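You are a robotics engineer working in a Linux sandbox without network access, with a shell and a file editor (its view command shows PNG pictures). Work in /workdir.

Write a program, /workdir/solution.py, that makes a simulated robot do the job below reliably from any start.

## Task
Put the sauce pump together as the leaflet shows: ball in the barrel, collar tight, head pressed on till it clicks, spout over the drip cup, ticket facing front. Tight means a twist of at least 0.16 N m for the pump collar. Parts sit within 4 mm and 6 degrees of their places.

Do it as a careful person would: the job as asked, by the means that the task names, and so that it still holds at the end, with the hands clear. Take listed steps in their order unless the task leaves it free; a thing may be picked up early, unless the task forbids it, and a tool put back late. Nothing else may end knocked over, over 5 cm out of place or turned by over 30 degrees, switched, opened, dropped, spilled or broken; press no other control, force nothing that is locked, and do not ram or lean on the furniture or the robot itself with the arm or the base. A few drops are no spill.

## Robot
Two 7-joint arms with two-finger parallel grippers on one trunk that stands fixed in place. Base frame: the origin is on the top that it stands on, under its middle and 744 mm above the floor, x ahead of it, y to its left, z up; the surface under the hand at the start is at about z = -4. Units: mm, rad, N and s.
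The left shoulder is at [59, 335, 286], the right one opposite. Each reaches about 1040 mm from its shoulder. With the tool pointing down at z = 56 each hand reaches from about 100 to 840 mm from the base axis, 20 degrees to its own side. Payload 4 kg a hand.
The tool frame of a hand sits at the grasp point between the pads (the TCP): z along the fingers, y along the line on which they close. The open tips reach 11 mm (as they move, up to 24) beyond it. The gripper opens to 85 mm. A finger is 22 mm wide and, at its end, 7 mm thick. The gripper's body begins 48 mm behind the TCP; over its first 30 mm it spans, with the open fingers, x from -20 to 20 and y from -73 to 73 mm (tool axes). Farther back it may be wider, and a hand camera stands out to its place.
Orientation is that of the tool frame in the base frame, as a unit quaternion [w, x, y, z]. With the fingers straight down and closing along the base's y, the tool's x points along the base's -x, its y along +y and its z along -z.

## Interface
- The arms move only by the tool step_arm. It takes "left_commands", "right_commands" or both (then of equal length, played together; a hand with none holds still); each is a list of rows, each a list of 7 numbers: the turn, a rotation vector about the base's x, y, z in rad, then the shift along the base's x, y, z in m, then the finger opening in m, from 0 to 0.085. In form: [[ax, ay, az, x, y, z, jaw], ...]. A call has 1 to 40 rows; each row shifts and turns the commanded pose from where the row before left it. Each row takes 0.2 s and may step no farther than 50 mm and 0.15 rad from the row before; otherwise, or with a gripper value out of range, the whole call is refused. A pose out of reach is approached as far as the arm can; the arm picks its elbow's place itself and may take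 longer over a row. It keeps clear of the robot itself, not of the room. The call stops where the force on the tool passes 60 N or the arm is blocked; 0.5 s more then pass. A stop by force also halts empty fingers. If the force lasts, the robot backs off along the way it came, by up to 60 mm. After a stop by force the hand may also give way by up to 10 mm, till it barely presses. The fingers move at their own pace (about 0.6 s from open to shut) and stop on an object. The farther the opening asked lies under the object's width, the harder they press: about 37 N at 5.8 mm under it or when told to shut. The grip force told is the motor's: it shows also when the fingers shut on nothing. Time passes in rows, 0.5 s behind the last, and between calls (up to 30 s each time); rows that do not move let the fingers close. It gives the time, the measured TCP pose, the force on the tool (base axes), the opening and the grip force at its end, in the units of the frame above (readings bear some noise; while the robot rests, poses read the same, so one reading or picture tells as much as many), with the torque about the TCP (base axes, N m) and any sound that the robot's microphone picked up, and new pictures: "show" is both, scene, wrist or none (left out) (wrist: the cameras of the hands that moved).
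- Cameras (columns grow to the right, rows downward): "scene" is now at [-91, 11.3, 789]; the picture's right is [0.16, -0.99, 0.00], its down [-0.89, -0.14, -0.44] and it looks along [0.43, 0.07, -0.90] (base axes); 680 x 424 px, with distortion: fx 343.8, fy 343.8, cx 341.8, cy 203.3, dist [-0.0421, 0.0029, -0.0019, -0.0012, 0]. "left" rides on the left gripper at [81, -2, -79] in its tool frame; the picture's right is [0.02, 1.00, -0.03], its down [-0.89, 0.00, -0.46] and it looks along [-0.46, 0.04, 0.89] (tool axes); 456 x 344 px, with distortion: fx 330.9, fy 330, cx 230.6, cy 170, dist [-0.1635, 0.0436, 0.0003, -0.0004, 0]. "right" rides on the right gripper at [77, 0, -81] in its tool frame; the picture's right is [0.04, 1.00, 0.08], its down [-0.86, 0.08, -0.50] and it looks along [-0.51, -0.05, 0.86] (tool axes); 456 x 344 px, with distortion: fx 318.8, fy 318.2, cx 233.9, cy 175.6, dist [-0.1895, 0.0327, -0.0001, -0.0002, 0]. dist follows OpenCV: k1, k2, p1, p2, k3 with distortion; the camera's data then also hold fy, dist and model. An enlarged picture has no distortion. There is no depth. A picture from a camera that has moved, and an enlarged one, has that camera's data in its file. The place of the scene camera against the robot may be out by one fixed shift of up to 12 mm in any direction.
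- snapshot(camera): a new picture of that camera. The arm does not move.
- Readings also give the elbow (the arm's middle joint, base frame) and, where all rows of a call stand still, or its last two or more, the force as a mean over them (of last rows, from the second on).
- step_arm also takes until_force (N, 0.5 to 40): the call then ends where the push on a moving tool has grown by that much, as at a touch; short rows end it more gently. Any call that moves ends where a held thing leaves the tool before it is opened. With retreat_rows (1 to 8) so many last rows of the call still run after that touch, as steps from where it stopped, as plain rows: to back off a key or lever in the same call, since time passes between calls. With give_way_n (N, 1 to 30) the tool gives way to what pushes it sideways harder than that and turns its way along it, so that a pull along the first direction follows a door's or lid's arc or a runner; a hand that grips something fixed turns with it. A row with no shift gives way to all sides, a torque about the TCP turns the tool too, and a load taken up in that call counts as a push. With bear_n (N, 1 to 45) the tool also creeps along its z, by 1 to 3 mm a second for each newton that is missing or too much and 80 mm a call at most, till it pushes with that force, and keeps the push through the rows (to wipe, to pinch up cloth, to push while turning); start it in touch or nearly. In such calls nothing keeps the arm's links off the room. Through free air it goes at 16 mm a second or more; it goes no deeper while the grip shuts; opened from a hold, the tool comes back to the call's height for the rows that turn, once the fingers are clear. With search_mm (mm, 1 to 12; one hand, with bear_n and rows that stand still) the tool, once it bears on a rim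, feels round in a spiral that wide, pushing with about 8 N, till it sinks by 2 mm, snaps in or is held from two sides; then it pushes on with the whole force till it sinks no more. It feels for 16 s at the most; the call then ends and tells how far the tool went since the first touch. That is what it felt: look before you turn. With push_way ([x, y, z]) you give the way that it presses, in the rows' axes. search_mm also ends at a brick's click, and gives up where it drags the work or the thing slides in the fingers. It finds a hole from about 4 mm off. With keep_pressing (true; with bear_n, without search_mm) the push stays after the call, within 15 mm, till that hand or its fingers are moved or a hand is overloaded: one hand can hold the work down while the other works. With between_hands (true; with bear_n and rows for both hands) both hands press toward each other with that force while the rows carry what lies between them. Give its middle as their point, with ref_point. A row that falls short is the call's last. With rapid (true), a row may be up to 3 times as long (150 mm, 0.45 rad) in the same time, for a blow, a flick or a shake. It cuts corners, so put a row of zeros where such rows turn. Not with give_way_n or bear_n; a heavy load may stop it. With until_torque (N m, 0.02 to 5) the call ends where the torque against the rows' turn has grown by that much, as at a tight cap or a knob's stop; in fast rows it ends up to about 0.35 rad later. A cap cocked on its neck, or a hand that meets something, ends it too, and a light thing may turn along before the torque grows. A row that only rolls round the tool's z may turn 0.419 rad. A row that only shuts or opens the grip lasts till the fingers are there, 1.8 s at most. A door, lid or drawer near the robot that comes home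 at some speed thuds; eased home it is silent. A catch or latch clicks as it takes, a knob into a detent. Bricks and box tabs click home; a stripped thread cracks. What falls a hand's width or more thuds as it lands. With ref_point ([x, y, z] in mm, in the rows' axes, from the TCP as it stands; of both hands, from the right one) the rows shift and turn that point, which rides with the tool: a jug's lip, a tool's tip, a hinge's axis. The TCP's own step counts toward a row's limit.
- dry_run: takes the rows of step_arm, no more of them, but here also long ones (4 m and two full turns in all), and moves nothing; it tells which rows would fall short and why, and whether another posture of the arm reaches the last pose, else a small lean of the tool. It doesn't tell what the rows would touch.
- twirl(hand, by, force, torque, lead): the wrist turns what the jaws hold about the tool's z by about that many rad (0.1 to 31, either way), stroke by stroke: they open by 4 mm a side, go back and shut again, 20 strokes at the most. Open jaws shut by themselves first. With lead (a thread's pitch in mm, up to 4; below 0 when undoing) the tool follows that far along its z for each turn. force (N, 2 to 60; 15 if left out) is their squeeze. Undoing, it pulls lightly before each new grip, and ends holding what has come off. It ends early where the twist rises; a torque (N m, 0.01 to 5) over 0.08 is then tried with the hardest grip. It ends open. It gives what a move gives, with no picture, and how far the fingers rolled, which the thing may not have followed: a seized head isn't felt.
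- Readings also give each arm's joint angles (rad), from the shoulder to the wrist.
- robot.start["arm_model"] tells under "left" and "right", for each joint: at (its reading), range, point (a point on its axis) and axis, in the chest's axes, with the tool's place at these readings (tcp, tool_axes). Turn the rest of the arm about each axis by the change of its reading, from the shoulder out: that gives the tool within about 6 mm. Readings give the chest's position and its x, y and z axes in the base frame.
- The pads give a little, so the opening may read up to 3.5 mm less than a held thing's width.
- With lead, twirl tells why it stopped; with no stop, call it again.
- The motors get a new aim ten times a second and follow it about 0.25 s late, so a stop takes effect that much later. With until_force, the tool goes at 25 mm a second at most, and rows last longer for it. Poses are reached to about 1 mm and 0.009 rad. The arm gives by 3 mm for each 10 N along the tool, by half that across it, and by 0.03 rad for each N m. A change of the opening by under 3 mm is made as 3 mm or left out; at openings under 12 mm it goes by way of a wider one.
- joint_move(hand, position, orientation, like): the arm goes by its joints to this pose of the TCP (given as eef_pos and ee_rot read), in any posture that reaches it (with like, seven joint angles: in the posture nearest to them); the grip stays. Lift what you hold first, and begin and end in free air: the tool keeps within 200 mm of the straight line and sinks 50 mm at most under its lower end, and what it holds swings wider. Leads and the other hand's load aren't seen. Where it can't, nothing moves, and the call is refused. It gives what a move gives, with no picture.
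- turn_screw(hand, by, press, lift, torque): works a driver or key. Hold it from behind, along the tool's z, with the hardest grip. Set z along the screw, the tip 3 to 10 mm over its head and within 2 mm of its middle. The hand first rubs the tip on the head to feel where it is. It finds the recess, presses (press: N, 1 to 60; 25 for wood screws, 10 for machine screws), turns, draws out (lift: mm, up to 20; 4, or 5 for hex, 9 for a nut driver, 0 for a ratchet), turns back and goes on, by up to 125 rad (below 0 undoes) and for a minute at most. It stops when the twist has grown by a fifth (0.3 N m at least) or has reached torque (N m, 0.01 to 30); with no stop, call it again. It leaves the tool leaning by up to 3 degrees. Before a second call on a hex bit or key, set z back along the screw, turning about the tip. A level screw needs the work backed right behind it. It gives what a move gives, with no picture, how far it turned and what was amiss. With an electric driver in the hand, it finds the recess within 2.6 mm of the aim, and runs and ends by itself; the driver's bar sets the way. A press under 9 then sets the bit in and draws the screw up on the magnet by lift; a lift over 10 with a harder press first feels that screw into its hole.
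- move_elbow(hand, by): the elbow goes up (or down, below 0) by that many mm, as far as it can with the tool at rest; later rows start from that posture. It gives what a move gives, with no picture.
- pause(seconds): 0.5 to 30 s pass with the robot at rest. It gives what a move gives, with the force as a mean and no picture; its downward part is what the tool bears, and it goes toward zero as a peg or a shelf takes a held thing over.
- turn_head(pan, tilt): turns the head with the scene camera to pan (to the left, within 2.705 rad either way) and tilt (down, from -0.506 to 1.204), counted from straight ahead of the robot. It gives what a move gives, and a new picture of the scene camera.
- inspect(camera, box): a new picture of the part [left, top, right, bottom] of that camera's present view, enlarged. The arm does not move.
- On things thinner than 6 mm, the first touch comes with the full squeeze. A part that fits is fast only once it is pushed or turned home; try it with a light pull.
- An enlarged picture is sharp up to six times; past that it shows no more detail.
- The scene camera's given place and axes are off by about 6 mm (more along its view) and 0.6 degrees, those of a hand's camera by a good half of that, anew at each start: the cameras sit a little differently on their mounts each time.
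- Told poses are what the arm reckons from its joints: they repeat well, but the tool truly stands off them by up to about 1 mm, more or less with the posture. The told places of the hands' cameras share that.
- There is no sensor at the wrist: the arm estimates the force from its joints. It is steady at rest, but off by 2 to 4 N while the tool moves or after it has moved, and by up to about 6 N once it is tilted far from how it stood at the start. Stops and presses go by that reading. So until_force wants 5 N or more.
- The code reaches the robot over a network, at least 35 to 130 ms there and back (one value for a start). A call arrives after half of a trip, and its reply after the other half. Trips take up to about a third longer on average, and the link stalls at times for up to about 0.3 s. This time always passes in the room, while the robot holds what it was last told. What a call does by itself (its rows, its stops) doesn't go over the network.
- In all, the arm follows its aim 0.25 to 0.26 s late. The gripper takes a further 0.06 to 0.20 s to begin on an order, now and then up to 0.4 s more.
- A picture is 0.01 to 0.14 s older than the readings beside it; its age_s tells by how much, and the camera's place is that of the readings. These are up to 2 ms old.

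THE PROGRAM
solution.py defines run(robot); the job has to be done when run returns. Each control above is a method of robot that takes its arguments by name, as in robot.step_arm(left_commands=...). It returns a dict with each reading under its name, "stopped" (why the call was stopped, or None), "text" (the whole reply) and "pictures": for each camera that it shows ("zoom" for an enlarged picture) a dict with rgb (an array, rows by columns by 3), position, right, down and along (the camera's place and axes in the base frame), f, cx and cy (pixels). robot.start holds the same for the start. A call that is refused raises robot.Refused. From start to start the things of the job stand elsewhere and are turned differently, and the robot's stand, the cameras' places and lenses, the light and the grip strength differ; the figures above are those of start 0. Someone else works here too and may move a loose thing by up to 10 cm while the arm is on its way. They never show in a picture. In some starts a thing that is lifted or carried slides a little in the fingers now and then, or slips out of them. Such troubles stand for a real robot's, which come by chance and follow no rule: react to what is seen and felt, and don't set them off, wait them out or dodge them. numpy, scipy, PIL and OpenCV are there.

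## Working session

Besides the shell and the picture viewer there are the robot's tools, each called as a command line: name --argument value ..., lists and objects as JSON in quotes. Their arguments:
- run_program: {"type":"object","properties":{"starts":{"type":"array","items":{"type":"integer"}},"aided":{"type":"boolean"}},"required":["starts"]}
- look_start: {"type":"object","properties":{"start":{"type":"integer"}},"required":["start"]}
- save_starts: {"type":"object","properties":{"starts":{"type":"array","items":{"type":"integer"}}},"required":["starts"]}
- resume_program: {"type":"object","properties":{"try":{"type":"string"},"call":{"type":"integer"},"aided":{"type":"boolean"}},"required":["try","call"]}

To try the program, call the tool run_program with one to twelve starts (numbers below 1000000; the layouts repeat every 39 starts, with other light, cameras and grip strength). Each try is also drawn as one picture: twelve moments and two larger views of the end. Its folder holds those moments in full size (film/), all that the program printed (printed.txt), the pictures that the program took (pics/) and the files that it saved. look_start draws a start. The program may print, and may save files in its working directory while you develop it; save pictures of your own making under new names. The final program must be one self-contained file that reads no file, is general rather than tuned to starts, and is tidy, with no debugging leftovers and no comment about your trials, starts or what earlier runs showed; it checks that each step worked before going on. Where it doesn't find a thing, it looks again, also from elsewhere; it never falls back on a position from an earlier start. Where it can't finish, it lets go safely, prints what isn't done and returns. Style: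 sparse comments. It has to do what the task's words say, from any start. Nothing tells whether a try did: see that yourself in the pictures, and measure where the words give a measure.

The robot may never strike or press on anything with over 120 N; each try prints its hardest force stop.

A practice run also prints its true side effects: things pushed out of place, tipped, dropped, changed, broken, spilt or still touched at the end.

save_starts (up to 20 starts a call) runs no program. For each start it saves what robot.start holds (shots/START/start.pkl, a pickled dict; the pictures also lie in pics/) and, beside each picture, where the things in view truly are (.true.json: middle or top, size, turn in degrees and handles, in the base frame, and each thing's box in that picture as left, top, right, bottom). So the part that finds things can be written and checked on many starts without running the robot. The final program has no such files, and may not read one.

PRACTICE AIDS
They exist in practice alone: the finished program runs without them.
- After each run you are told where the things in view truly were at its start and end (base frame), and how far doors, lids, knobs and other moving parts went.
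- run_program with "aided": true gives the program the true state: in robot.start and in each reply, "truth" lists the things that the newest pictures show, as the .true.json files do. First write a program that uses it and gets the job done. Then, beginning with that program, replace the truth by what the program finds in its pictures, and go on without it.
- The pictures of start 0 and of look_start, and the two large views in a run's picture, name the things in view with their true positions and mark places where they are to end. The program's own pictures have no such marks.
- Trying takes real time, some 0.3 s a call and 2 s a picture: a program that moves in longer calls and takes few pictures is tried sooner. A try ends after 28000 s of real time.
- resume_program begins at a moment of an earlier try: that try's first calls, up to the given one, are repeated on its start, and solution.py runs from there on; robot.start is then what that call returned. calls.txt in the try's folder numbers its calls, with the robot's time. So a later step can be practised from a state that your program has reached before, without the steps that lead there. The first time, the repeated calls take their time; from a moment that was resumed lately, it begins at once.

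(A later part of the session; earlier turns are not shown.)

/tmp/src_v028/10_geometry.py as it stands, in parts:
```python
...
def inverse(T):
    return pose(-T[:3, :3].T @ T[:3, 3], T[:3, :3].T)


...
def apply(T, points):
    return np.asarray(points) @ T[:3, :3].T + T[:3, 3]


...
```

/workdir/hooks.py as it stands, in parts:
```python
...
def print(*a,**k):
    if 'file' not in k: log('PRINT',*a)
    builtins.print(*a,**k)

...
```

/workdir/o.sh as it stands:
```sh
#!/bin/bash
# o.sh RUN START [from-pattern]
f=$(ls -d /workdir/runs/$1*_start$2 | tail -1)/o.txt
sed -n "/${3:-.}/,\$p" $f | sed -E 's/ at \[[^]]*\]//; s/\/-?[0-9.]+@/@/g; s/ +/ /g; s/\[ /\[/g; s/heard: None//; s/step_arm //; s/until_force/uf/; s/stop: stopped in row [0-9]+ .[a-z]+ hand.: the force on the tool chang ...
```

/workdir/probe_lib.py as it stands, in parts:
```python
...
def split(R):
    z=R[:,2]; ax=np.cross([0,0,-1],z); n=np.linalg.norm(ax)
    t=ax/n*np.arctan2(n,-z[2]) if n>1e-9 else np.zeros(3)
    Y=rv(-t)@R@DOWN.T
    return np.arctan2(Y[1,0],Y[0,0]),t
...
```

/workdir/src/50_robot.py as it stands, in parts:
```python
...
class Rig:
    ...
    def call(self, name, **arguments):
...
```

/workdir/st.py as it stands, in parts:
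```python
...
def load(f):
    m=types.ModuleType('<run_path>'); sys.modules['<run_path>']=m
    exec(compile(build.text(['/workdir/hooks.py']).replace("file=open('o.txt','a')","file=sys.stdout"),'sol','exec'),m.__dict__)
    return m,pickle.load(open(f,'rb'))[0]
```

View /workdir/runs/030_start6/film.png

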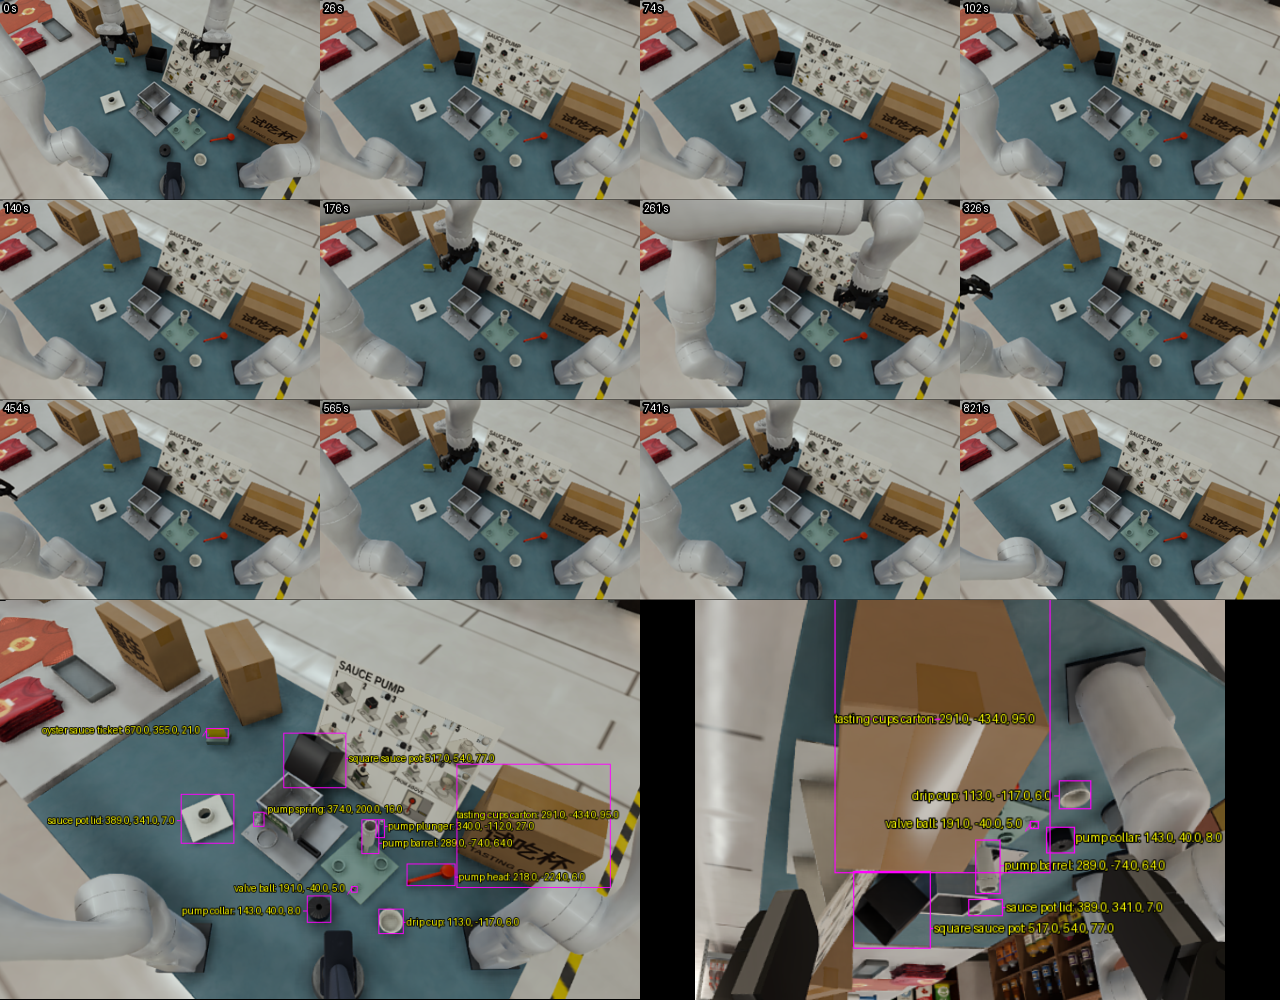

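```bash
cd /workdir && W=190 ./o.sh 030 8 "STEP ticket" | head -24; echo; W=170 ./o.sh 030 11 "STEP ticket" | head -50 | grep -v "^\S* \S* \S* m[0-9]* \(cup\|head\)"; echo;  W=170 ./o.sh 030 14 "STEP ticket" | head -14
```

```text
[404 502s 788r] STEP ticket
[404 502s 788r] miss ticket 409.0 -47.3 176.5
[404 502s 788r] plan ticket 0.4r NONE
[404 502s 789r] plan ticket 0.4r NONE
[424 516s 818r] m46 ticket 0.79 s0.85@0.8 l0.73@0.7 r0.78@0.7 tilt 0.1 err [-1.1 -0.5 0.6]
[424 516s 818r] PRINT Trouble with the ticket: there is no way to grip the ticket.
[424 516s 818r] miss ticket 407.1 -2.1 140.0
[424 516s 818r] plan ticket 0.0r right cost 3.4 grip 0.4 tilt 0 roll 1.1
[425 516s 819r] DRY right hand would fall short: row 9, 10, 11, 12, 13, 14 (row 9: joint 1 at its end (1 is at the shoulder); short by 99.0 mm and 0.367 rad; another posture of the arm reach
[426 516s 820r] DRY right hand would fall short: row 9, 10, 11, 12, 13, 14, 15 (row 9: joint 1 at its end (1 is at the shoulder); short by 38.0 mm and 0.14 rad; another posture of the arm re
[427 516s 820r] DRY right hand would fall short: row 10, 11, 12, 13, 14, 15, 16 (row 10: joint 1 at its end (1 is at the shoulder); short by 93.0 mm and 0.349 rad; another posture of the arm
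[428 516s 821r] DRY right hand would fall short: row 9, 10, 11, 12, 13, 14, 15, 16 (row 9: joint 1 at its end (1 is at the shoulder); short by 45.0 mm and 0.157 rad; another posture of the a
[431 527s 827r] PRINT Trouble with the ticket: joint_move was refused: it found no way there; nothing moved.
[431 527s 827r] miss ticket 407.1 -2.1 140.0
[431 527s 827r] plan ticket 0.1r right cost 8.8 grip 1.3 tilt 12 roll -2.1
[432 527s 828r] DRY right hand would fall short: row 7, 8, 9, 10, 11, 12, 13, 14, 15, 16, 17 (row 7: joint 1 at its end (1 is at the shoulder); short by 19.0 mm and 0.017 rad; another postur
[433 527s 828r] DRY right hand would fall short: row 1, 7, 8, 9, 10, 11, 12, 13, 14, 15, 16, 17 (row 1: joint 6 at its end (1 is at the shoulder); short by 33.0 mm and 0.035 rad; another pos
[434 527s 828r] DRY right hand would fall short: row 1, 2, 3, 8, 9, 10, 11, 12, 13, 14, 15, 16, 17, 18 (row 1: joint 6 at its end (1 is at the shoulder); short by 26.0 mm and 0.0 rad; anothe
[435 527s 829r] DRY right hand would fall short: row 1, 2, 3, 4, 5, 7, 8, 9, 10, 11, 12, 13, 14, 15, 16, 17, 18 (row 1: joint 6 at its end (1 is at the shoulder); short by 56.0 mm and 0.0 ra
[436 529s 830r] PRINT Trouble with the ticket: joint_move was refused: it found no way there; nothing moved.
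[436 529s 830r] miss ticket 407.1 -2.1 140.0
[436 529s 831r] plan ticket 0.2r right cost 12.0 grip 1.3 tilt 12 roll 1.0
[437 529s 831r] DRY right hand would fall short: row 8, 9, 10, 11, 12, 13, 14, 15, 16 (row 8: joint 1 at its end (1 is at the shoulder); short by 36.0 mm and 0.14 rad; another posture of the
[438 529s 832r] DRY right hand would fall short: row 1, 8, 9, 10, 11, 12, 13, 14, 15, 16 (row 1: joint 6 at its end (1 is at the shoulder); short by 32.0 mm and 0.122 rad; another posture of

[417 514s 769r] STEP ticket
[417 514s 769r] miss ticket 350.8 -51.8 179.7
[417 514s 770r] plan ticket 0.5r NONE
[417 514s 770r] plan ticket 0.5r NONE
[437 528s 799r] m54 ticket 0.80 s0.78@0.8 l0.84@0.8 r0.73@0.8 tilt 0.2 err [-0.4 -0.4 0.7]
[437 528s 799r] PRINT Trouble with the ticket: there is no way to grip the ticket.
[437 528s 799r] miss ticket 351.1 -2.0 171.4
[437 528s 799r] plan ticket 0.0r left cost 4.6 grip 0.4 tilt 0 roll 2.1
[443 538s 809r] m55 ticket 0.87 s0.65@0.4 l0.94@1.0 r0.70@0.8 tilt 0.1 err [-0.3 0.3 0.9]
[445 542s 812r] left {'uf': 8.0} pos [317.0, 215.7, 50.6] F [0.5, 0.9, 1.4] open 18.1 stop: 
[453 556s 840r] m56 ticket 0.74 s0.78@0.4 l0.64@0.7 r0.78@0.7 tilt 0.5 err [-0.6 -0.3 0.2]
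[453 556s 840r] slide [0.1 -0.1 1.4] [0.1 0.6 -0.1]
[455 560s 847r] left {'uf': 6} pos [318.3, -137.3, 53.0] F [0.9, 1.1, 2.1] open 4.1 TOUCH 
[460 563s 852r] m57 ticket 0.80 s0.79@0.4 l0.79@0.9 r0.78@0.7 tilt 4.8 err [-0.4 0.1 -0.7]
[460 563s 852r] miss ticket 3.3 -1.3 4.9
[460 563s 852r] plan ticket 0.0r left cost 1.4 grip 0.4 tilt 5 roll -0.6
[467 567s 859r] m58 ticket 0.85 s0.74@0.5 l0.90@0.9 r0.78@0.7 tilt 175.7 err [-0. 0.2 -0.5]
[467 567s 861r] plan ticket 1.8r NONE
[467 567s 862r] plan ticket 1.9r NONE
[487 582s 894r] m59 ticket 0.00 s0.00@0.0 l0.00@0.0 r0.00@0.0 tilt 90.0 err [6.4 -7.8 -27.1]
[493 582s 899r] m60 ticket 0.18 s0.29@0.7 l0.00@0.3 r0.03@0.8 tilt 82.0 err [12.1 -11.2 -23.4]
[503 595s 913r] m61 ticket 0.74 s0.83@0.8 l0.55@0.2 r0.70@0.8 tilt 4.4 err [-0.4 0.2 1. ]
[506 595s 916r] m62 ticket 0.40 s0.30@0.8 l0.19@0.1 r0.50@0.4 tilt 3.2 err [1.3 14.4 -1.2]
[512 595s 921r] m63 ticket 0.47 s0.31@0.9 l0.30@0.3 r0.73@0.4 tilt 167.5 err [-3.8 15.7 5.2]
[512 595s 921r] PRINT Trouble with the ticket: there is no way to grip the ticket.
[515 595s 923r] m64 ticket 0.74 s0.84@0.7 l0.48@0.2 r0.70@0.8 tilt 4.4 err [-0.9 0.1 -1. ]
[515 595s 923r] miss ticket 2.8 -1.6 4.4
[515 595s 923r] plan ticket 0.1r left cost 3.1 grip 0.4 tilt 4 roll -0.6
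[523 617s 939r] m65 ticket 0.84 s0.75@0.5 l0.89@0.9 r0.74@0.7 tilt 175.7 err [0. 0.6 -0.9]
[523 617s 941r] plan ticket 1.6r NONE
[523 617s 943r] plan ticket 1.7r NONE
[543 632s 971r] m66 ticket 0.00 s0.00@0.0 l0.00@0.0 r0.00@0.0 tilt 90.0 err [6.9 -8. -27.1]
[548 632s 975r] m67 ticket 0.16 s0.27@0.8 r0.02@0.9 tilt 82.6 err [11.9 -11.3 -23.3]
[558 644s 987r] m68 ticket 0.73 s0.83@0.8 l0.57@0.2 r0.69@0.8 tilt 4.4 err [-0.5 0.3 0.9]
[561 644s 990r] m69 ticket 0.38 s0.32@0.7 l0.11@0.2 r0.40@0.4 tilt 0.5 err [2.1 14.5 -0.7]
[567 644s 995r] m70 ticket 0.47 s0.33@1.0 l0.27@0.3 r0.73@0.4 tilt 168.0 err [-3.2 14.6 3.1]
[567 644s 995r] PRINT Trouble with the ticket: there is no way to grip the ticket.
[570 644s 998r] m71 ticket 0.74 s0.84@0.7 l0.51@0.2 r0.69@0.8 tilt 4.5 err [-0.8 0.2 -1. ]
[570 644s 998r] miss ticket 2.8 -1.6 4.5
[570 644s 998r] plan ticket 0.1r left cost 3.2 grip 0.4 tilt 4 roll -0.6
[578 665s 1015r] m72 ticket 0.85 s0.73@0.5 l0.89@0.9 r0.77@0.7 tilt 4.3 err [-0.3 0.5 -0.8]
[580 669s 1018r] left {'uf': 8.0} pos [321.6, -136.8, 49.5] F [-0.4, -1.1, 0.8] open 18.1 stop: 
[586 673s 1028r] m73 ticket 0.74 s0.83@0.4 l0.65@0.7 r0.77@0.7 tilt 1.0 err [-0.5 0.2 1.1]
[586 673s 1028r] slide [-1. 0.1 -0.9] [0. 0.7 -0. ]
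[588 677s 1035r] left {'uf': 6} pos [318.3, -138.3, 51.0] F [0.5, 1.4, 2.9] open 4.1 TOUCH 
[593 680s 1041r] m74 ticket 0.86 s0.75@0.4 l0.93@0.9 r0.74@0.7 tilt 0.9 err [-0.5 -0.8 0.5]
[593 680s 1041r] miss ticket 1.5 0.1 0.9
[597 691s 1052r] STEP ticket
[600 691s 1054r] m75 ticket 0.85 s0.82@0.7 l0.65@0.3 r0.87@0.7 tilt 0.5 err [-0.5 -1.7 -0.7]
[600 691s 1055r] miss ticket 2.6 -1.1 0.6

[450 517s 818r] STEP ticket
[450 517s 818r] miss ticket 395.1 -48.8 176.5
[450 517s 818r] plan ticket 0.3r NONE
[450 517s 818r] plan ticket 0.3r NONE
[471 531s 846r] m56 ticket 0.66 s0.56@0.8 l0.68@1.0 r0.55@0.9 tilt 1.1 err [-0.9 -0.4 1.5]
[471 531s 846r] PRINT Trouble with the ticket: there is no way to grip the ticket.
[471 531s 846r] miss ticket 391.7 -1.1 175.8
[471 531s 846r] plan ticket 0.1r left cost 7.6 grip 3.2 tilt 23 roll 0.6
[477 539s 853r] m57 ticket 0.67 s0.64@0.5 l0.81@1.0 r0.06@0.8 tilt 0.3 err [0.2 1.5 1. ]
[479 542s 856r] left {'uf': 8.0} pos [209.7, 413.3, 53.1] F [-0.5, 2.2, -0.7] open 17.2 stop: 
[487 555s 882r] m58 ticket 0.75 s0.82@0.4 l0.71@0.8 r0.75@0.5 tilt 0.3 err [0.2 -0.2 0.8]
[487 555s 882r] slide [-0.4 0.1 0.9] [0.2 0.2 -0.1]
[491 557s 888r] m59 ticket 0.76 s0.83@0.4 l0.72@0.8 r0.77@0.5 tilt 0.4 err [0. -0.1 0.9]
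[491 557s 888r] slide [-0. 0.5 -0.1] [-0. 0.1 0. ]
```

```bash
cd /workdir && W=150 ./o.sh 030 12 "STEP spring" | head -24; echo; W=150 ./o.sh 030 14 "STEP plunger" | head -36; cat mv.py st.py
```

```text
[280 261s 349r] STEP spring
[280 261s 349r] miss spring 96.0 -87.2 0.6
[285 261s 354r] plan spring 1.4r left cost 3.4 grip 1.4 tilt 12 roll -0.6
[293 278s 367r] m32 spring 0.67 s0.72@0.3 l0.71@1.0 r0.55@1.0 tilt 0.3 err [0.2 0.2 0.7]
[295 282s 369r] left {'uf': 8.0} pos [359.2, 0.9, 49.1] F [1.1, -1.8, 0.5] open 35.1 stop: 
[302 288s 379r] m33 spring 0.55 s0.81@0.2 l0.55@1.0 r0.47@0.8 tilt 2.9 err [-0.3 -1.8 0.4]
[302 288s 379r] slide [2.4 0.2 -1. ] [0. 3. -0.]
[306 290s 384r] m34 spring 0.54 s0.79@0.2 l0.52@1.0 r0.47@0.8 tilt 2.0 err [-0.2 -0.9 1. ]
[306 290s 384r] slide [-1. -0.2 0.1] [-0.1 -1.8 -0.2]
[310 292s 388r] m35 spring 0.53 s0.81@0.2 l0.53@1.0 r0.42@0.9 tilt 1.2 err [-0.2 -2.2 1.7]
[310 292s 388r] slide [1.1 0.2 -0.7] [0.1 -0.7 -0.1]
[312 295s 392r] left {'uf': 6} pos [378.9, 95.5, 171.0] F [-0.3, 0.0, -0.5] open 22.0 stop: 
[337 309s 412r] m36 spring 0.13 s0.20@0.7 l0.04@0.6 r0.07@0.7 tilt 0.9 err [167.5 -256.6 -94.2]
[343 309s 415r] m37 spring 0.36 s0.50@0.3 l0.22@0.3 r0.30@0.3 tilt 33.3 err [177.7 -256.3 -97.8]
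[353 318s 427r] m38 spring 0.11 s0.01@0.9 l0.17@0.9 r0.02@0.9 tilt 3.8 err [-7.3 -207.9 -86.2]
[359 318s 431r] m39 spring 0.31 s0.28@0.3 l0.29@0.3 r0.12@0.2 tilt 9.4 err [-5. -214.7 -112.5]
[395 351s 470r] m40 spring 0.06 s0.00@1.0 r0.06@1.0 tilt 0.7 err [-2.6 -233.8 -86.2]
[399 351s 473r] m41 spring 0.31 s0.25@0.3 r0.26@0.2 tilt 0.5 err [-6.9 -215.5 -114.6]
[415 368s 498r] PRINT Trouble with the spring: the spring is nowhere to be seen.
[491 438s 599r] PRINT Trouble with the spring: the spring is nowhere to be seen.
[512 450s 620r] m42 spring 0.12 s0.18@0.8 l0.04@0.7 r0.07@0.8 tilt 1.5 err [165.4 -256.3 -92.9]
[518 450s 624r] m43 spring 0.31 s0.23@0.2 l0.22@0.2 r0.35@0.2 tilt 33.1 err [178.4 -256.8 -97.4]
[575 508s 709r] PRINT Trouble with the spring: the spring is nowhere to be seen.
[651 575s 821r] PRINT Trouble with the spring: the spring is nowhere to be seen.

[272 248s 350r] STEP plunger
[272 248s 350r] miss plunger 386.1 -181.4 97.6
[276 248s 353r] plan plunger 0.8r NONE
[276 248s 353r] plan plunger 0.0r right cost 2.7 grip 1.6 tilt 12 roll 1.5
[285 265s 367r] m33 plunger 0.55 s0.53@0.9 l0.38@0.8 r0.58@1.0 tilt 97.0 err [-2.8 1.8 5.3]
[287 269s 370r] right {'uf': 8.0} pos [464.5, -222.9, 22.3] F [1.6, 0.1, 1.1] open 25.5 stop: 
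[289 272s 374r] plan plunger 0.8r left cost 17.3 grip 9.5 tilt 46 roll -0.0
[291 276s 379r] right {} pos [235.7, -80.7, 52.3] F [0.4, -0.2, 1.4] open 5.2 stop: stopped in row 10 (right hand): the held thing left the tool; the 
[291 276s 379r] PRINT Trouble with the plunger: neither hand can get there.
[294 277s 381r] m34 plunger 0.03 s0.02@0.9 l0.03@0.9 tilt 0.5 err [134.8 231.2 152.3]
[314 288s 402r] m35 plunger 0.52 s0.52@1.0 l0.52@1.0 r0.47@1.0 tilt 97.5 err [-3.7 2. 4.2]
[320 288s 406r] m36 plunger 0.52 s0.52@1.0 l0.52@1.0 r0.49@1.0 tilt 97.5 err [-3.6 2. 4.2]
[320 288s 406r] miss plunger 292.3 -181.8 97.5
[324 288s 410r] plan plunger 0.9r right cost 22.0 grip 9.6 tilt 46 roll -1.2
[330 301s 418r] m37 plunger 0.57 s0.62@0.7 l0.52@1.0 r0.55@1.0 tilt 97.3 err [-2. 0.1 3.8]
[332 305s 420r] right {'uf': 8.0} pos [252.7, -128.8, 21.1] F [0.4, -1.5, 1.5] open 25.5 stop: 
[339 318s 436r] m38 plunger 0.54 l0.54@0.9 r0.48@0.7 tilt 2.2 err [0.1 2.1 1.1]
[339 318s 436r] slide [1. -0.8 4.2] [0.3 2.1 0.3]
[342 320s 440r] m39 plunger 0.56 l0.56@0.9 r0.50@0.7 tilt 0.3 err [-1.1 0.5 1.7]
[342 320s 440r] slide [0.1 0.2 -0.8] [-0.1 -0. -0. ]
[344 324s 446r] right {'uf': 20} pos [358.4, 119.5, 173.0] F [3.2, -1.7, 0.8] open 10.8 TOUCH 
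[347 325s 450r] m40 plunger 0.49 l0.35@0.6 r0.51@0.7 tilt 1.0 err [-1.5 0.8 1.7]
[351 329s 456r] m41 plunger 0.57 l0.42@0.6 r0.59@0.8 tilt 0.3 err [-0.8 1. 0.5]
[351 329s 456r] miss plunger 1.0 0.1 0.3
[351 329s 456r] STEP collar
[351 329s 456r] miss collar 232.2 -113.4 0.6
[354 329s 458r] plan collar 0.6r right cost 2.4 grip 0.5 tilt 1 roll 0.0
[359 335s 463r] m42 collar 0.71 l0.70@1.0 r0.67@1.0 tilt 1.0 err [-0.1 1. 1.4]
[361 339s 465r] right {'uf': 8.0} pos [168.5, 29.3, 31.9] F [1.6, -0.9, 0.6] open 62.8 stop: 
[368 346s 478r] m43 collar 0.61 s0.00@0.0 l0.67@0.8 r0.54@1.0 tilt 0.2 err [-0.6 0.6 0.7]
[368 346s 478r] slide [-0. -0.2 0.7] [-0. -0.4 -0. ]
[370 352s 488r] right {'uf': 6} pos [377.6, 130.4, 156.3] F [0.9, -0.5, 0.9] open 47.5 TOUCH 
[374 354s 493r] m44 collar 0.59 l0.60@0.9 r0.55@0.9 tilt 0.2 err [-0.3 0.2 1.6]
[374 354s 493r] miss collar 0.4 10.4 0.2
[379 360s 497r] right {'uf': 8.0} pos [378.1, 131.2, 155.8] F [0.2, -0.8, 1.4] open 66.0 stop: 
[380 426s 643r] twirl right {'hand': 'right', 'by': 24, 'force': 25, 'torque': 0.4, 'lead': 4} pos [377.5, 131.5, 146.1] F [0.9, -0.8, 0.0] open 70.8 
import sys,glob,cv2,numpy as np
# mv.py RUN:START:n,n,.. ...
ims=[];k=0.8
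for a in sys.argv[1:]:
    if a.startswith('k='): k=float(a[2:]); continue
    r,s,ns=a.split(':'); d=sorted(glob.glob(f'/workdir/runs/{int(r):03d}*_start{s}'))[-1]
    for n in ns.split(','):
        im=cv2.imread(f'{d}/m/{n}.jpg'); ims.append(cv2.resize(im,None,fx=k,fy=k,interpolation=cv2.INTER_AREA))
W=int(1370*k)*(2 if k<0.7 else 1); rows=[[]]
for im in ims:
    if sum(i.shape[1] for i in rows[-1])+im.shape[1]>W and rows[-1]: rows.append([])
    rows[-1].append(im)
rows=[np.hstack(r) for r in rows]; W=max(r.shape[1] for r in rows)
cv2.imwrite('/workdir/v/a.png',np.vstack([np.pad(r,((0,0),(0,W-r.shape[1]),(0,0))) for r in rows]))
# load a pickled Job state offline
import sys,types,pickle,build,time
def load(f):
    m=types.ModuleType('<run_path>'); sys.modules['<run_path>']=m
    exec(compile(build.text(['/workdir/hooks.py']).replace("file=open('o.txt','a')","file=sys.stdout"),'sol','exec'),m.__dict__)
    return m,pickle.load(open(f,'rb'))[0]
```

```bash
cd /workdir && ls runs/030_start12/ | head -30; grep -n "^31[2-9] " runs/030_start12/texts.txt | cut -c1-150; ls runs/030_start12/pics | wc -l; ls runs/030_start12/pics | sed -n '1,3p;$p'; sed -n 310,322p runs/030_start12/calls.txt | cut -c1-200
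```

```text
cal.pkl
calls.txt
film
film.png
m
o.txt
pics
printed.txt
solution.py
state_ball.pkl
state_barrel.pkl
state_lid.pkl
state_pot.pkl
state_spring.pkl
texts.txt
2215:312 step_arm {'until_force': 6} t: 295.4
2236:313 step_arm {} t: 296.5
2259:314 step_arm {} t: 297.9
2280:315 dry_run {} every row is in reach
2281:316 step_arm {} t: 299.1
2302:317 step_arm {} t: 300.7
2325:318 step_arm {} t: 303.0
2346:319 inspect {'camera': 'left', 'box': [186.19945680354684, 136.37306997645425, 277.03789124252967, 204.90030999182727]} 
1128
000_left.json
000_left.png
000_right.json
888_zoom.png
310 291.7 s inspect
311 293.4 s step_arm
312 295.4 s step_arm
313 296.5 s step_arm
314 297.9 s step_arm
315 298.0 s dry_run
316 299.1 s step_arm
317 300.7 s step_arm
318 303.0 s step_arm
319 303.1 s inspect
320 303.2 s dry_run
321 308.6 s step_arm
322 308.6 s inspect
```

```bash
cd /workdir && cat > pc.py <<'EOF'
import sys,glob,cv2,numpy as np
# pc.py RUN START call [call..] : picture taken by that call
def path(r,s,c):
    d=sorted(glob.glob(f'/workdir/runs/{int(r):03d}*_start{s}'))[-1]
    L=[l.split() for l in open(d+'/calls.txt') if l.split()[0].isdigit()]
    n=sum(l[-1] in('inspect','turn_head','snapshot') for l in L if int(l[0])<=int(c))
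    return glob.glob(f'{d}/pics/{n:03d}_*.png')[0]
if __name__=='__main__':
    ims=[]
    for a in sys.argv[1:]:
        r,s,cs=a.split(':')
        for c in cs.split(','):
            im=cv2.imread(path(r,s,c)); k=344/im.shape[0]; ims.append(cv2.resize(im,(int(im.shape[1]*k),344),interpolation=cv2.INTER_AREA))
    cv2.imwrite('/workdir/v/a.png',np.hstack(ims))
EOF
python3 pc.py 30:12:319 && cp v/a.png v/b.png && python3 mv.py k=0.8 30:11:58 && python3 -c "
import cv2,numpy as np
a=cv2.imread('v/a.png');b=cv2.imread('v/b.png');b=cv2.resize(b,(int(b.shape[1]*a.shape[0]/b.shape[0]),a.shape[0]));cv2.imwrite('v/a.png',np.hstack([b,a]))"
```

```text
(no output)
```

View /workdir/v/a.png

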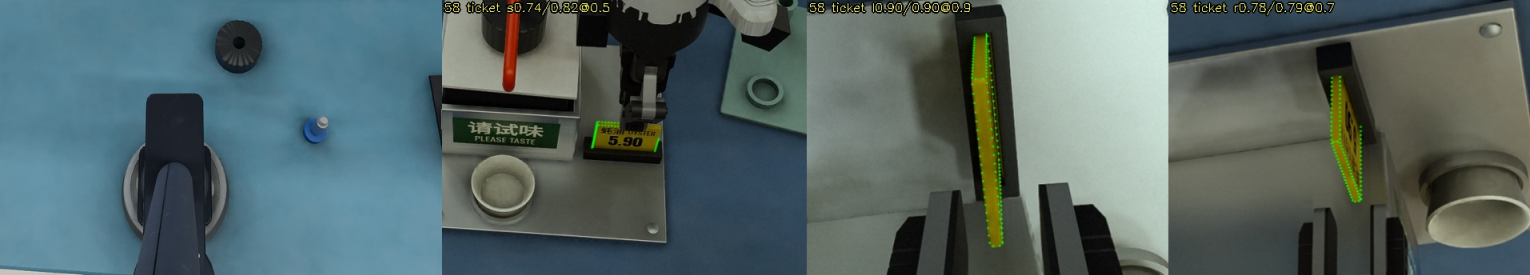

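```bash
cd /workdir && ls runs/030_start12/pics | grep png | sed -n '1,30p' | tr '\n' ' '; head -12 runs/030_start12/calls.txt; sed -n 2346,2350p runs/030_start12/texts.txt | cut -c1-200;  cat runs/030_start12/pics/319_zoom.json | head -c 600
```

```text
000_left.png 000_right.png 000_scene.png 001_scene.png 011_zoom.png 012_zoom.png 013_zoom.png 014_zoom.png 015_zoom.png 016_zoom.png 017_zoom.png 018_zoom.png 019_zoom.png 020_zoom.png 021_zoom.png 022_zoom.png 023_zoom.png 024_zoom.png 026_zoom.png 027_zoom.png 028_zoom.png 029_zoom.png 033_zoom.png 036_zoom.png 040_zoom.png 044_zoom.png 045_zoom.png 049_zoom.png 052_zoom.png 056_zoom.png 1 1.2 s turn_head
2 1.2 s dry_run
3 9.8 s step_arm
4 10.7 s step_arm
5 10.8 s dry_run
6 19.4 s step_arm
7 20.3 s step_arm
8 21.3 s step_arm
9 21.4 s inspect
10 21.4 s inspect
11 21.5 s inspect
12 21.5 s inspect
319 inspect {'camera': 'left', 'box': [186.19945680354684, 136.37306997645425, 277.03789124252967, 204.90030999182727]} 
320 dry_run {} every row is in reach
321 step_arm {} t: 308.6
left_eef_pos: [229.6, 600.5, 350.4]
left_ee_rot: [0.199, 0.579, 0.777, -0.148]cat: runs/030_start12/pics/319_zoom.json: No such file or directory
```

```bash
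cd /workdir && python3 - <<'EOF'
import re
s=open('pc.py').read()
s=s.replace("""    n=sum(l[-1] in('inspect','turn_head','snapshot') for l in L if int(l[0])<=int(c))
    return glob.glob(f'{d}/pics/{n:03d}_*.png')[0]""","""    n=sum(l[-1]=='inspect' for l in L if int(l[0])<=int(c))
    F=sorted(glob.glob(f'{d}/pics/*_zoom.png'),key=lambda f:int(f.split('/')[-1].split('_')[0])); print(len(F),sum(l[-1]=='inspect' for l in L))
    return F[n-1]""")
open('pc.py','w').write(s)
EOF
python3 pc.py 30:12:319; grep -l '"camera": "left"' runs/030_start12/pics/2[5-9]*_zoom.json | head -0; cat runs/030_start12/pics/$(ls runs/030_start12/pics | grep zoom.json | sed -n 200p)
```

```text
560 560
{"position": [-82.3, -0.0, 795.9], "right": [-0.0011, -1.0, 0.0], "down": [-0.8525, 0.0009, -0.5227], "along": [0.5227, -0.0006, -0.8525], "f": 1083.4, "cx": 289.9, "cy": 326.9, "age_s": 0.035}
```

View /workdir/v/a.png

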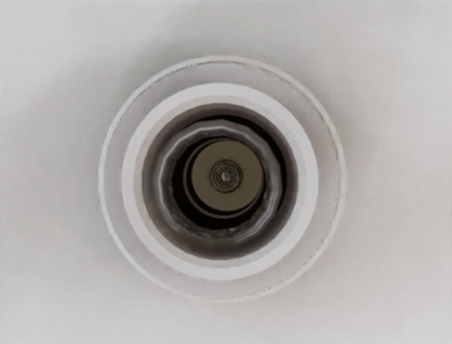

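```bash
cd /workdir && cat > t23.py <<'EOF'
import glob,re,cv2,numpy as np,json
out=[]
for d in sorted(glob.glob('runs/02[6-9]_start*')+glob.glob('runs/030_start*')):
    try: o=open(d+'/o.txt').read().split('\n')
    except: continue
    L=[l.split() for l in open(d+'/calls.txt') if l.split()[0].isdigit()]
    F=sorted(glob.glob(f'{d}/pics/*_zoom.png'),key=lambda f:int(f.split('/')[-1].split('_')[0]))
    if len(F)!=sum(l[-1]=='inspect' for l in L): continue
    for l in o:
        m=re.match(r'\[(\d+) .*miss (ball|spring) 0.0 ',l)
        if m:
            c=int(m[1]); n=sum(l[-1]=='inspect' for l in L if int(l[0])<=c); out.append((m[2],F[n-1]))
import pc; out.append(('spring',pc.path(30,12,319)))
out.sort(); ims=[]
for k,f in out:
    im=cv2.imread(f); j=json.load(open(f[:-3]+'json')); dens=j['f']/285
    h,w=im.shape[:2]; y,x=np.mgrid[:h,:w]; r=np.hypot(x-w/2,y-h/2)/dens; g=im.mean(2)
    ref=np.median(g[(r>16)&(r<18)])
    print(k,f,round(ref),[round(float(np.mean(g[(r>7.3)&(r<11.5)]<t*ref)),2) for t in(.1,.15,.2)],round(float(np.median(g[r<5])/ref),2))
    ims.append(cv2.resize(im[h//2-110:h//2+110,w//2-110:w//2+110],(130,130)))
while len(ims)%10: ims.append(ims[0]*0)
cv2.imwrite('v/a.png',np.vstack([np.hstack(ims[i:i+10]) for i in range(0,len(ims),10)]))
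EOF
python3 t23.py
```

```text
560 560
ball runs/028_start2/pics/258_zoom.png 162 [0.84, 0.86, 0.87] 0.33
ball runs/028_start4/pics/300_zoom.png 186 [0.68, 0.84, 0.87] 0.35
ball runs/028_start5/pics/258_zoom.png 145 [0.81, 0.84, 0.86] 0.35
ball runs/028_start7/pics/296_zoom.png 180 [0.49, 0.71, 0.73] 0.33
ball runs/029_start2/pics/286_zoom.png 144 [0.79, 0.8, 0.82] 0.35
ball runs/029_start3/pics/268_zoom.png 157 [0.69, 0.9, 0.91] 0.45
ball runs/029_start4/pics/351_zoom.png 188 [0.71, 0.85, 0.9] 0.34
ball runs/029_start5/pics/311_zoom.png 138 [0.82, 0.86, 0.89] 0.37
ball runs/029_start7/pics/299_zoom.png 177 [0.5, 0.7, 0.73] 0.34
ball runs/029_start8/pics/295_zoom.png 162 [0.91, 0.92, 0.93] 0.29
ball runs/029_start9/pics/273_zoom.png 168 [0.95, 0.97, 0.98] 0.32
ball runs/030_start11/pics/273_zoom.png 147 [0.88, 0.9, 0.92] 0.31
ball runs/030_start12/pics/308_zoom.png 187 [0.82, 0.96, 0.97] 0.35
ball runs/030_start13/pics/273_zoom.png 196 [0.89, 0.93, 0.95] 0.4
ball runs/030_start14/pics/259_zoom.png 168 [0.74, 0.9, 0.92] 0.46
ball runs/030_start8/pics/277_zoom.png 177 [0.94, 0.95, 0.95] 0.3
spring /workdir/runs/030_start12/pics/349_zoom.png 174 [0.39, 0.43, 0.48] 0.36
spring runs/028_start2/pics/289_zoom.png 140 [0.31, 0.34, 0.38] 0.36
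spring runs/028_start4/pics/331_zoom.png 161 [0.17, 0.21, 0.3] 0.35
spring runs/028_start5/pics/289_zoom.png 152 [0.2, 0.23, 0.3] 0.33
spring runs/028_start7/pics/327_zoom.png 172 [0.2, 0.23, 0.28] 0.32
spring runs/029_start2/pics/316_zoom.png 154 [0.21, 0.24, 0.31] 0.32
spring runs/029_start3/pics/299_zoom.png 165 [0.21, 0.23, 0.25] 0.44
spring runs/029_start4/pics/386_zoom.png 174 [0.28, 0.33, 0.44] 0.35
spring runs/029_start5/pics/341_zoom.png 143 [0.37, 0.41, 0.51] 0.36
spring runs/029_start7/pics/330_zoom.png 162 [0.26, 0.29, 0.33] 0.34
spring runs/029_start8/pics/326_zoom.png 160 [0.32, 0.37, 0.5] 0.29
spring runs/029_start9/pics/314_zoom.png 178 [0.28, 0.3, 0.36] 0.31
spring runs/030_start11/pics/303_zoom.png 164 [0.37, 0.41, 0.47] 0.31
spring runs/030_start13/pics/311_zoom.png 167 [0.29, 0.32, 0.39] 0.39
spring runs/030_start14/pics/299_zoom.png 161 [0.24, 0.27, 0.32] 0.44
spring runs/030_start8/pics/308_zoom.png 172 [0.31, 0.37, 0.49] 0.29
```

View /workdir/v/a.png

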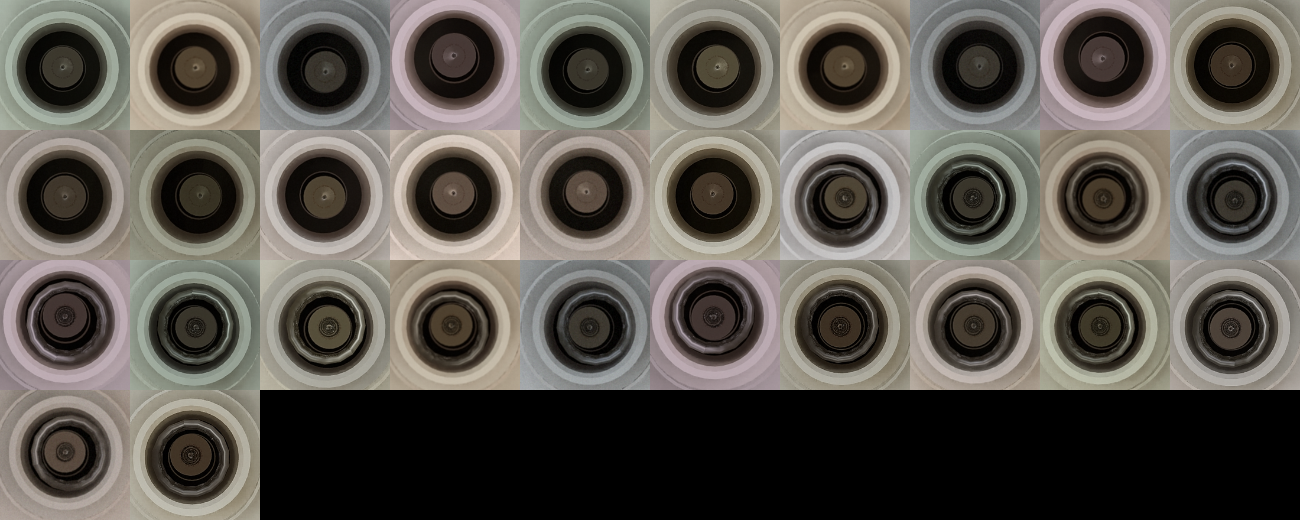

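```bash
cd /workdir && sed -i 's/^    print(k,f.*/    a=(r>5.5)\&(r<13.5); print(k,round(float(np.average(g[a]<.15*ref,weights=1\/r[a])),2),end="; ")/' t23.py && python3 t23.py; W=150 ./o.sh 030 10 | grep -E "collar|plunger" | head -12; python3 mv.py k=0.9 30:10:$(W=150 ./o.sh 030 10 | grep -E "m[0-9]+ (collar|plunger) 0.[5-9]" | head -2 | sed -E 's/.* m([0-9]+) .*/\1/' | tr '\n' ',' | sed 's/,$//')
```

```text
560 560
ball 0.6; ball 0.57; ball 0.6; ball 0.58; ball 0.6; ball 0.6; ball 0.57; ball 0.6; ball 0.58; ball 0.65; ball 0.59; ball 0.64; ball 0.63; ball 0.64; ball 0.57; ball 0.66; spring 0.26; spring 0.27; spring 0.24; spring 0.26; spring 0.24; spring 0.27; spring 0.27; spring 0.24; spring 0.25; spring 0.22; spring 0.3; spring 0.25; spring 0.28; spring 0.27; spring 0.24; spring 0.3; [74 70s 131r] m6 collar 0.83 s0.83@0.8 tilt 0.4 err [1.4 0.8 -2.3]
[78 93s 136r] m7 collar 0.75 s0.83@0.9 l0.67@1.0 tilt 0.5 err [-0.7 0.4 0.5]
[103 113s 173r] m15 plunger 0.75 s0.67@0.5 l0.73@0.6 tilt 0.1 err [-0.9 -0.4 0.1]
[125 120s 229r] plan collar 39.3r NONE
[141 159s 260r] m19 collar 0.83 s0.83@0.8 tilt 0.5 err [1.4 0.8 -2.3]
[145 169s 265r] m20 collar 0.74 s0.83@0.9 l0.66@1.0 tilt 0.5 err [-0.6 0.3 0.5]
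[145 169s 265r] PRINT Trouble with the pot: there is no way to grip the collar.
[155 169s 304r] plan plunger 31.9r NONE
[179 215s 345r] m21 plunger 0.70 s0.63@0.5 l0.68@0.7 tilt 0.1 err [-0.7 -0.4 1.5]
[179 215s 345r] PRINT Trouble with the pot: there is no way to grip the plunger.
[189 215s 390r] plan collar 37.8r NONE
[205 253s 425r] m22 collar 0.83 s0.83@0.8 tilt 0.5 err [1.4 0.8 -2.3]
```

View /workdir/v/a.png

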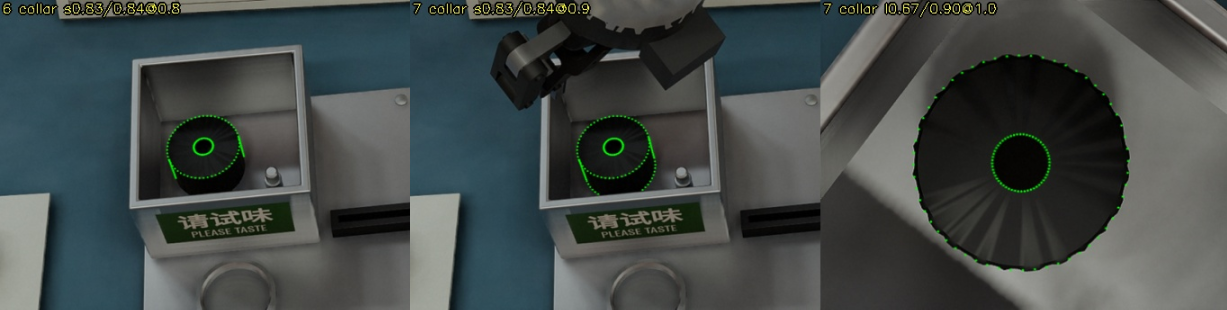

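```bash
cd /workdir && cat > t24.py <<'EOF'
from st import *
from builtins import print
m,j=load('runs/030_start10/state_pot.pkl'); np=m.np
s=j.world['stand']
for n in('collar','plunger'): print(n,m.apply(m.inverse(s.at),j.world[n].origin),s.scale)
for sd in('left','right'):
  print(sd,[tuple(x['range']) for x in j.rig.readings['arm_model'][sd]['joints']])
EOF
python3 t24.py; grep -A22 -E "^(430|435) " runs/030_start8/texts.txt | grep -E "^[0-9]|right_(eef|joint|elbow)" | cut -c1-200; W=400 ./o.sh 030 8 "STEP ticket" | sed -n '9p;$p'; W=100 ./o.sh 030 8 "STEP ticket" | grep plan; cat runs/0{29,30}_*/o.txt | grep DRY | sed -E 's/.*\(row [0-9]+: ([^;(]*).*/\1/' | sort | uniq -c
```

```text
collar [ 9.1 16.8  5.2] 0.9770469026141001
plunger [-36.  -32.1   5.1] 0.9770469026141001
430 step_arm {} t: 525.0
right_eef_pos: [230.4, -599.2, 469.3]
right_joint angles: [1.073, -0.611, 1.553, 1.162, 0.143, 2.047, -1.34]
right_elbow: [-43.0, -543.0, 633.9]
431 step_arm {} t: 526.7
435 dry_run {} right hand would fall short: row 1, 2, 3, 4, 5, 7, 8, 9, 10, 11, 12, 13, 14, 15, 16, 17, 18 (row 1: joint 6 at its end (1 is at the shoulder); short by 56.0 mm and 0.0 rad; another post
436 step_arm {} t: 528.7
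right_eef_pos: [230.5, -599.2, 469.3]
right_joint angles: [1.073, -0.611, 1.553, 1.162, 0.143, 2.047, -1.34]
right_elbow: [-43.0, -543.0, 633.9]
[425 516s 819r] DRY right hand would fall short: row 9, 10, 11, 12, 13, 14 (row 9: joint 1 at its end (1 is at the shoulder); short by 99.0 mm and 0.367 rad; another posture of the arm reaches the last pose)
[454 540s 847r] END maxrss 335 cpu 61
[404 502s 788r] plan ticket 0.4r NONE
[404 502s 789r] plan ticket 0.4r NONE
[424 516s 818r] plan ticket 0.0r right cost 3.4 grip 0.4 tilt 0 roll 1.1
[431 527s 827r] plan ticket 0.1r right cost 8.8 grip 1.3 tilt 12 roll -2.1
[436 529s 831r] plan ticket 0.2r right cost 12.0 grip 1.3 tilt 12 roll 1.0
[441 531s 834r] plan ticket 0.6r right cost 18.8 grip 1.3 tilt 12 roll -2.1
[446 533s 839r] plan ticket 0.8r right cost 21.2 grip 0.4 tilt 0 roll 1.1
      8 joint 1 at its end 
     10 joint 1, 6 at its end 
      1 joint 3, 6 at its end 
     17 joint 6 at its end Traceback (most recent call last):
  File "/workdir/t24.py", line 7, in <module>
    print(sd,[tuple(x['range']) for x in j.rig.readings['arm_model'][sd]['joints']])
                                         ~~~~~~~~~~~~~~~~~~~~~~~~~~~~~~~^^^^^^^^^^
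KeyError: 'joints'
```

```bash
cd /workdir && python3 - <<'EOF'
import pickle,re,glob,numpy as np
s=pickle.load(open('shots/0/start.pkl','rb'))
a=s['arm_model']['right']; print(a.keys() if isinstance(a,dict) else type(a)); print(a)
print(s['arm_model']['left']['range'])
# joint angles at park over time
for d in ['runs/030_start8','runs/030_start11','runs/030_start14']:
    t=open(d+'/texts.txt').read()
    for sd in('left','right'):
        P=re.findall(sd+r'_eef_pos: (\[.*\])[\s\S]*?'+sd+r'_joint angles: (\[.*\])',t); last=None; o=[]
        for p,j in P:
            p=eval(p); j=eval(j); park=abs(abs(p[1])-600)<3 and abs(p[2]-350)<3
            if park and not last: o.append((j[0],j[1],j[2]))
            last=park
        print(d,sd,np.round(o,1).tolist())
EOF
grep -A22 -E "^(42[0-9]) " runs/030_start8/texts.txt | grep -E "^[0-9]+ [^i]|right_(eef|joint|elbow)" | cut -c1-100 | tail -12
```

```text
dict_keys(['at', 'range', 'point', 'axis', 'slides', 'tcp', 'tool_axes'])
{'at': [0.8025, 0.32376, 0.02531, 1.32313, -0.00768, 1.49453, 2.36422], 'range': [[-3.05433, 3.05433], [-2.19911, 2.19911], [-3.05433, 3.05433], [0.03491, 2.53073], [-3.05433, 3.05433], [-2.04204, 2.04204], [-3.05433, 3.05433]], 'point': [[60.0, -330.0, -128.3], [63.9, -333.7, 0.0], [115.0, -290.1, 199.5], [157.0, -237.4, 398.9], [300.6, -87.0, 383.0], [375.7, -12.8, 375.0], [375.7, -12.7, 207.6]], 'axis': [[0.0, 0.0, 1.0], [-0.719, 0.695, 0.0], [-0.221, -0.2287, -0.9481], [-0.7021, 0.712, -0.008], [-0.7104, -0.6997, 0.0758], [-0.7017, 0.7124, -0.0004], [-0.0005, 0.0, 1.0]], 'slides': [False, False, False, False, False, False, False], 'tcp': [375.7, -12.6, 65.5], 'tool_axes': [[-1.0, -0.0004, -0.0005], [-0.0004, 1.0, 0.0], [0.0005, 0.0, -1.0]]}
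[[-3.05433, 3.05433], [-2.19911, 2.19911], [-3.05433, 3.05433], [0.03491, 2.53073], [-3.05433, 3.05433], [-2.04204, 2.04204], [-3.05433, 3.05433]]
runs/030_start8 left [[-0.5, 0.4, 1.1], [-0.5, 0.5, 1.1], [-0.5, 0.5, 1.2], [-0.5, 0.5, 1.2]]
runs/030_start8 right [[-0.9, 0.3, 0.5], [-0.7, 0.4, 0.8], [-0.7, 0.4, 0.8], [1.0, -0.6, 1.8], [1.0, -0.5, 1.8]]
runs/030_start11 left [[-0.5, 0.5, 1.1], [-0.5, 0.5, 1.2], [-0.9, 0.3, 0.5], [-1.3, 0.3, -0.1], [-1.3, 0.3, -0.1], [-1.3, 0.3, -0.1]]
runs/030_start11 right [[-0.7, 0.4, 0.8], [-0.5, 0.4, 1.1], [-0.6, 0.4, 0.9], [-0.5, 0.5, 1.2], [-0.5, 0.5, 1.2], [-0.5, 0.5, 1.2]]
runs/030_start14 left [[-1.2, 0.3, 0.0], [-1.2, 0.3, 0.1], [-1.1, 0.3, 0.3], [-1.2, 0.3, 0.1]]
runs/030_start14 right [[-0.9, 0.3, 0.5], [-0.9, 0.3, 0.5], [-0.9, 0.3, 0.5], [-0.7, 0.4, 0.7], [-0.8, 0.3, 0.7]]
425 dry_run {} right hand would fall short: row 9, 10, 11, 12, 13, 14 (row 9: joint 1 at its end (1 
426 dry_run {} right hand would fall short: row 9, 10, 11, 12, 13, 14, 15 (row 9: joint 1 at its end
427 dry_run {} right hand would fall short: row 10, 11, 12, 13, 14, 15, 16 (row 10: joint 1 at its e
428 dry_run {} right hand would fall short: row 9, 10, 11, 12, 13, 14, 15, 16 (row 9: joint 1 at its
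429 step_arm {} t: 524.2
right_eef_pos: [230.5, -599.2, 469.4]
right_joint angles: [1.073, -0.611, 1.553, 1.162, 0.143, 2.047, -1.34]
right_elbow: [-43.0, -543.0, 633.9]
430 step_arm {} t: 525.0
```

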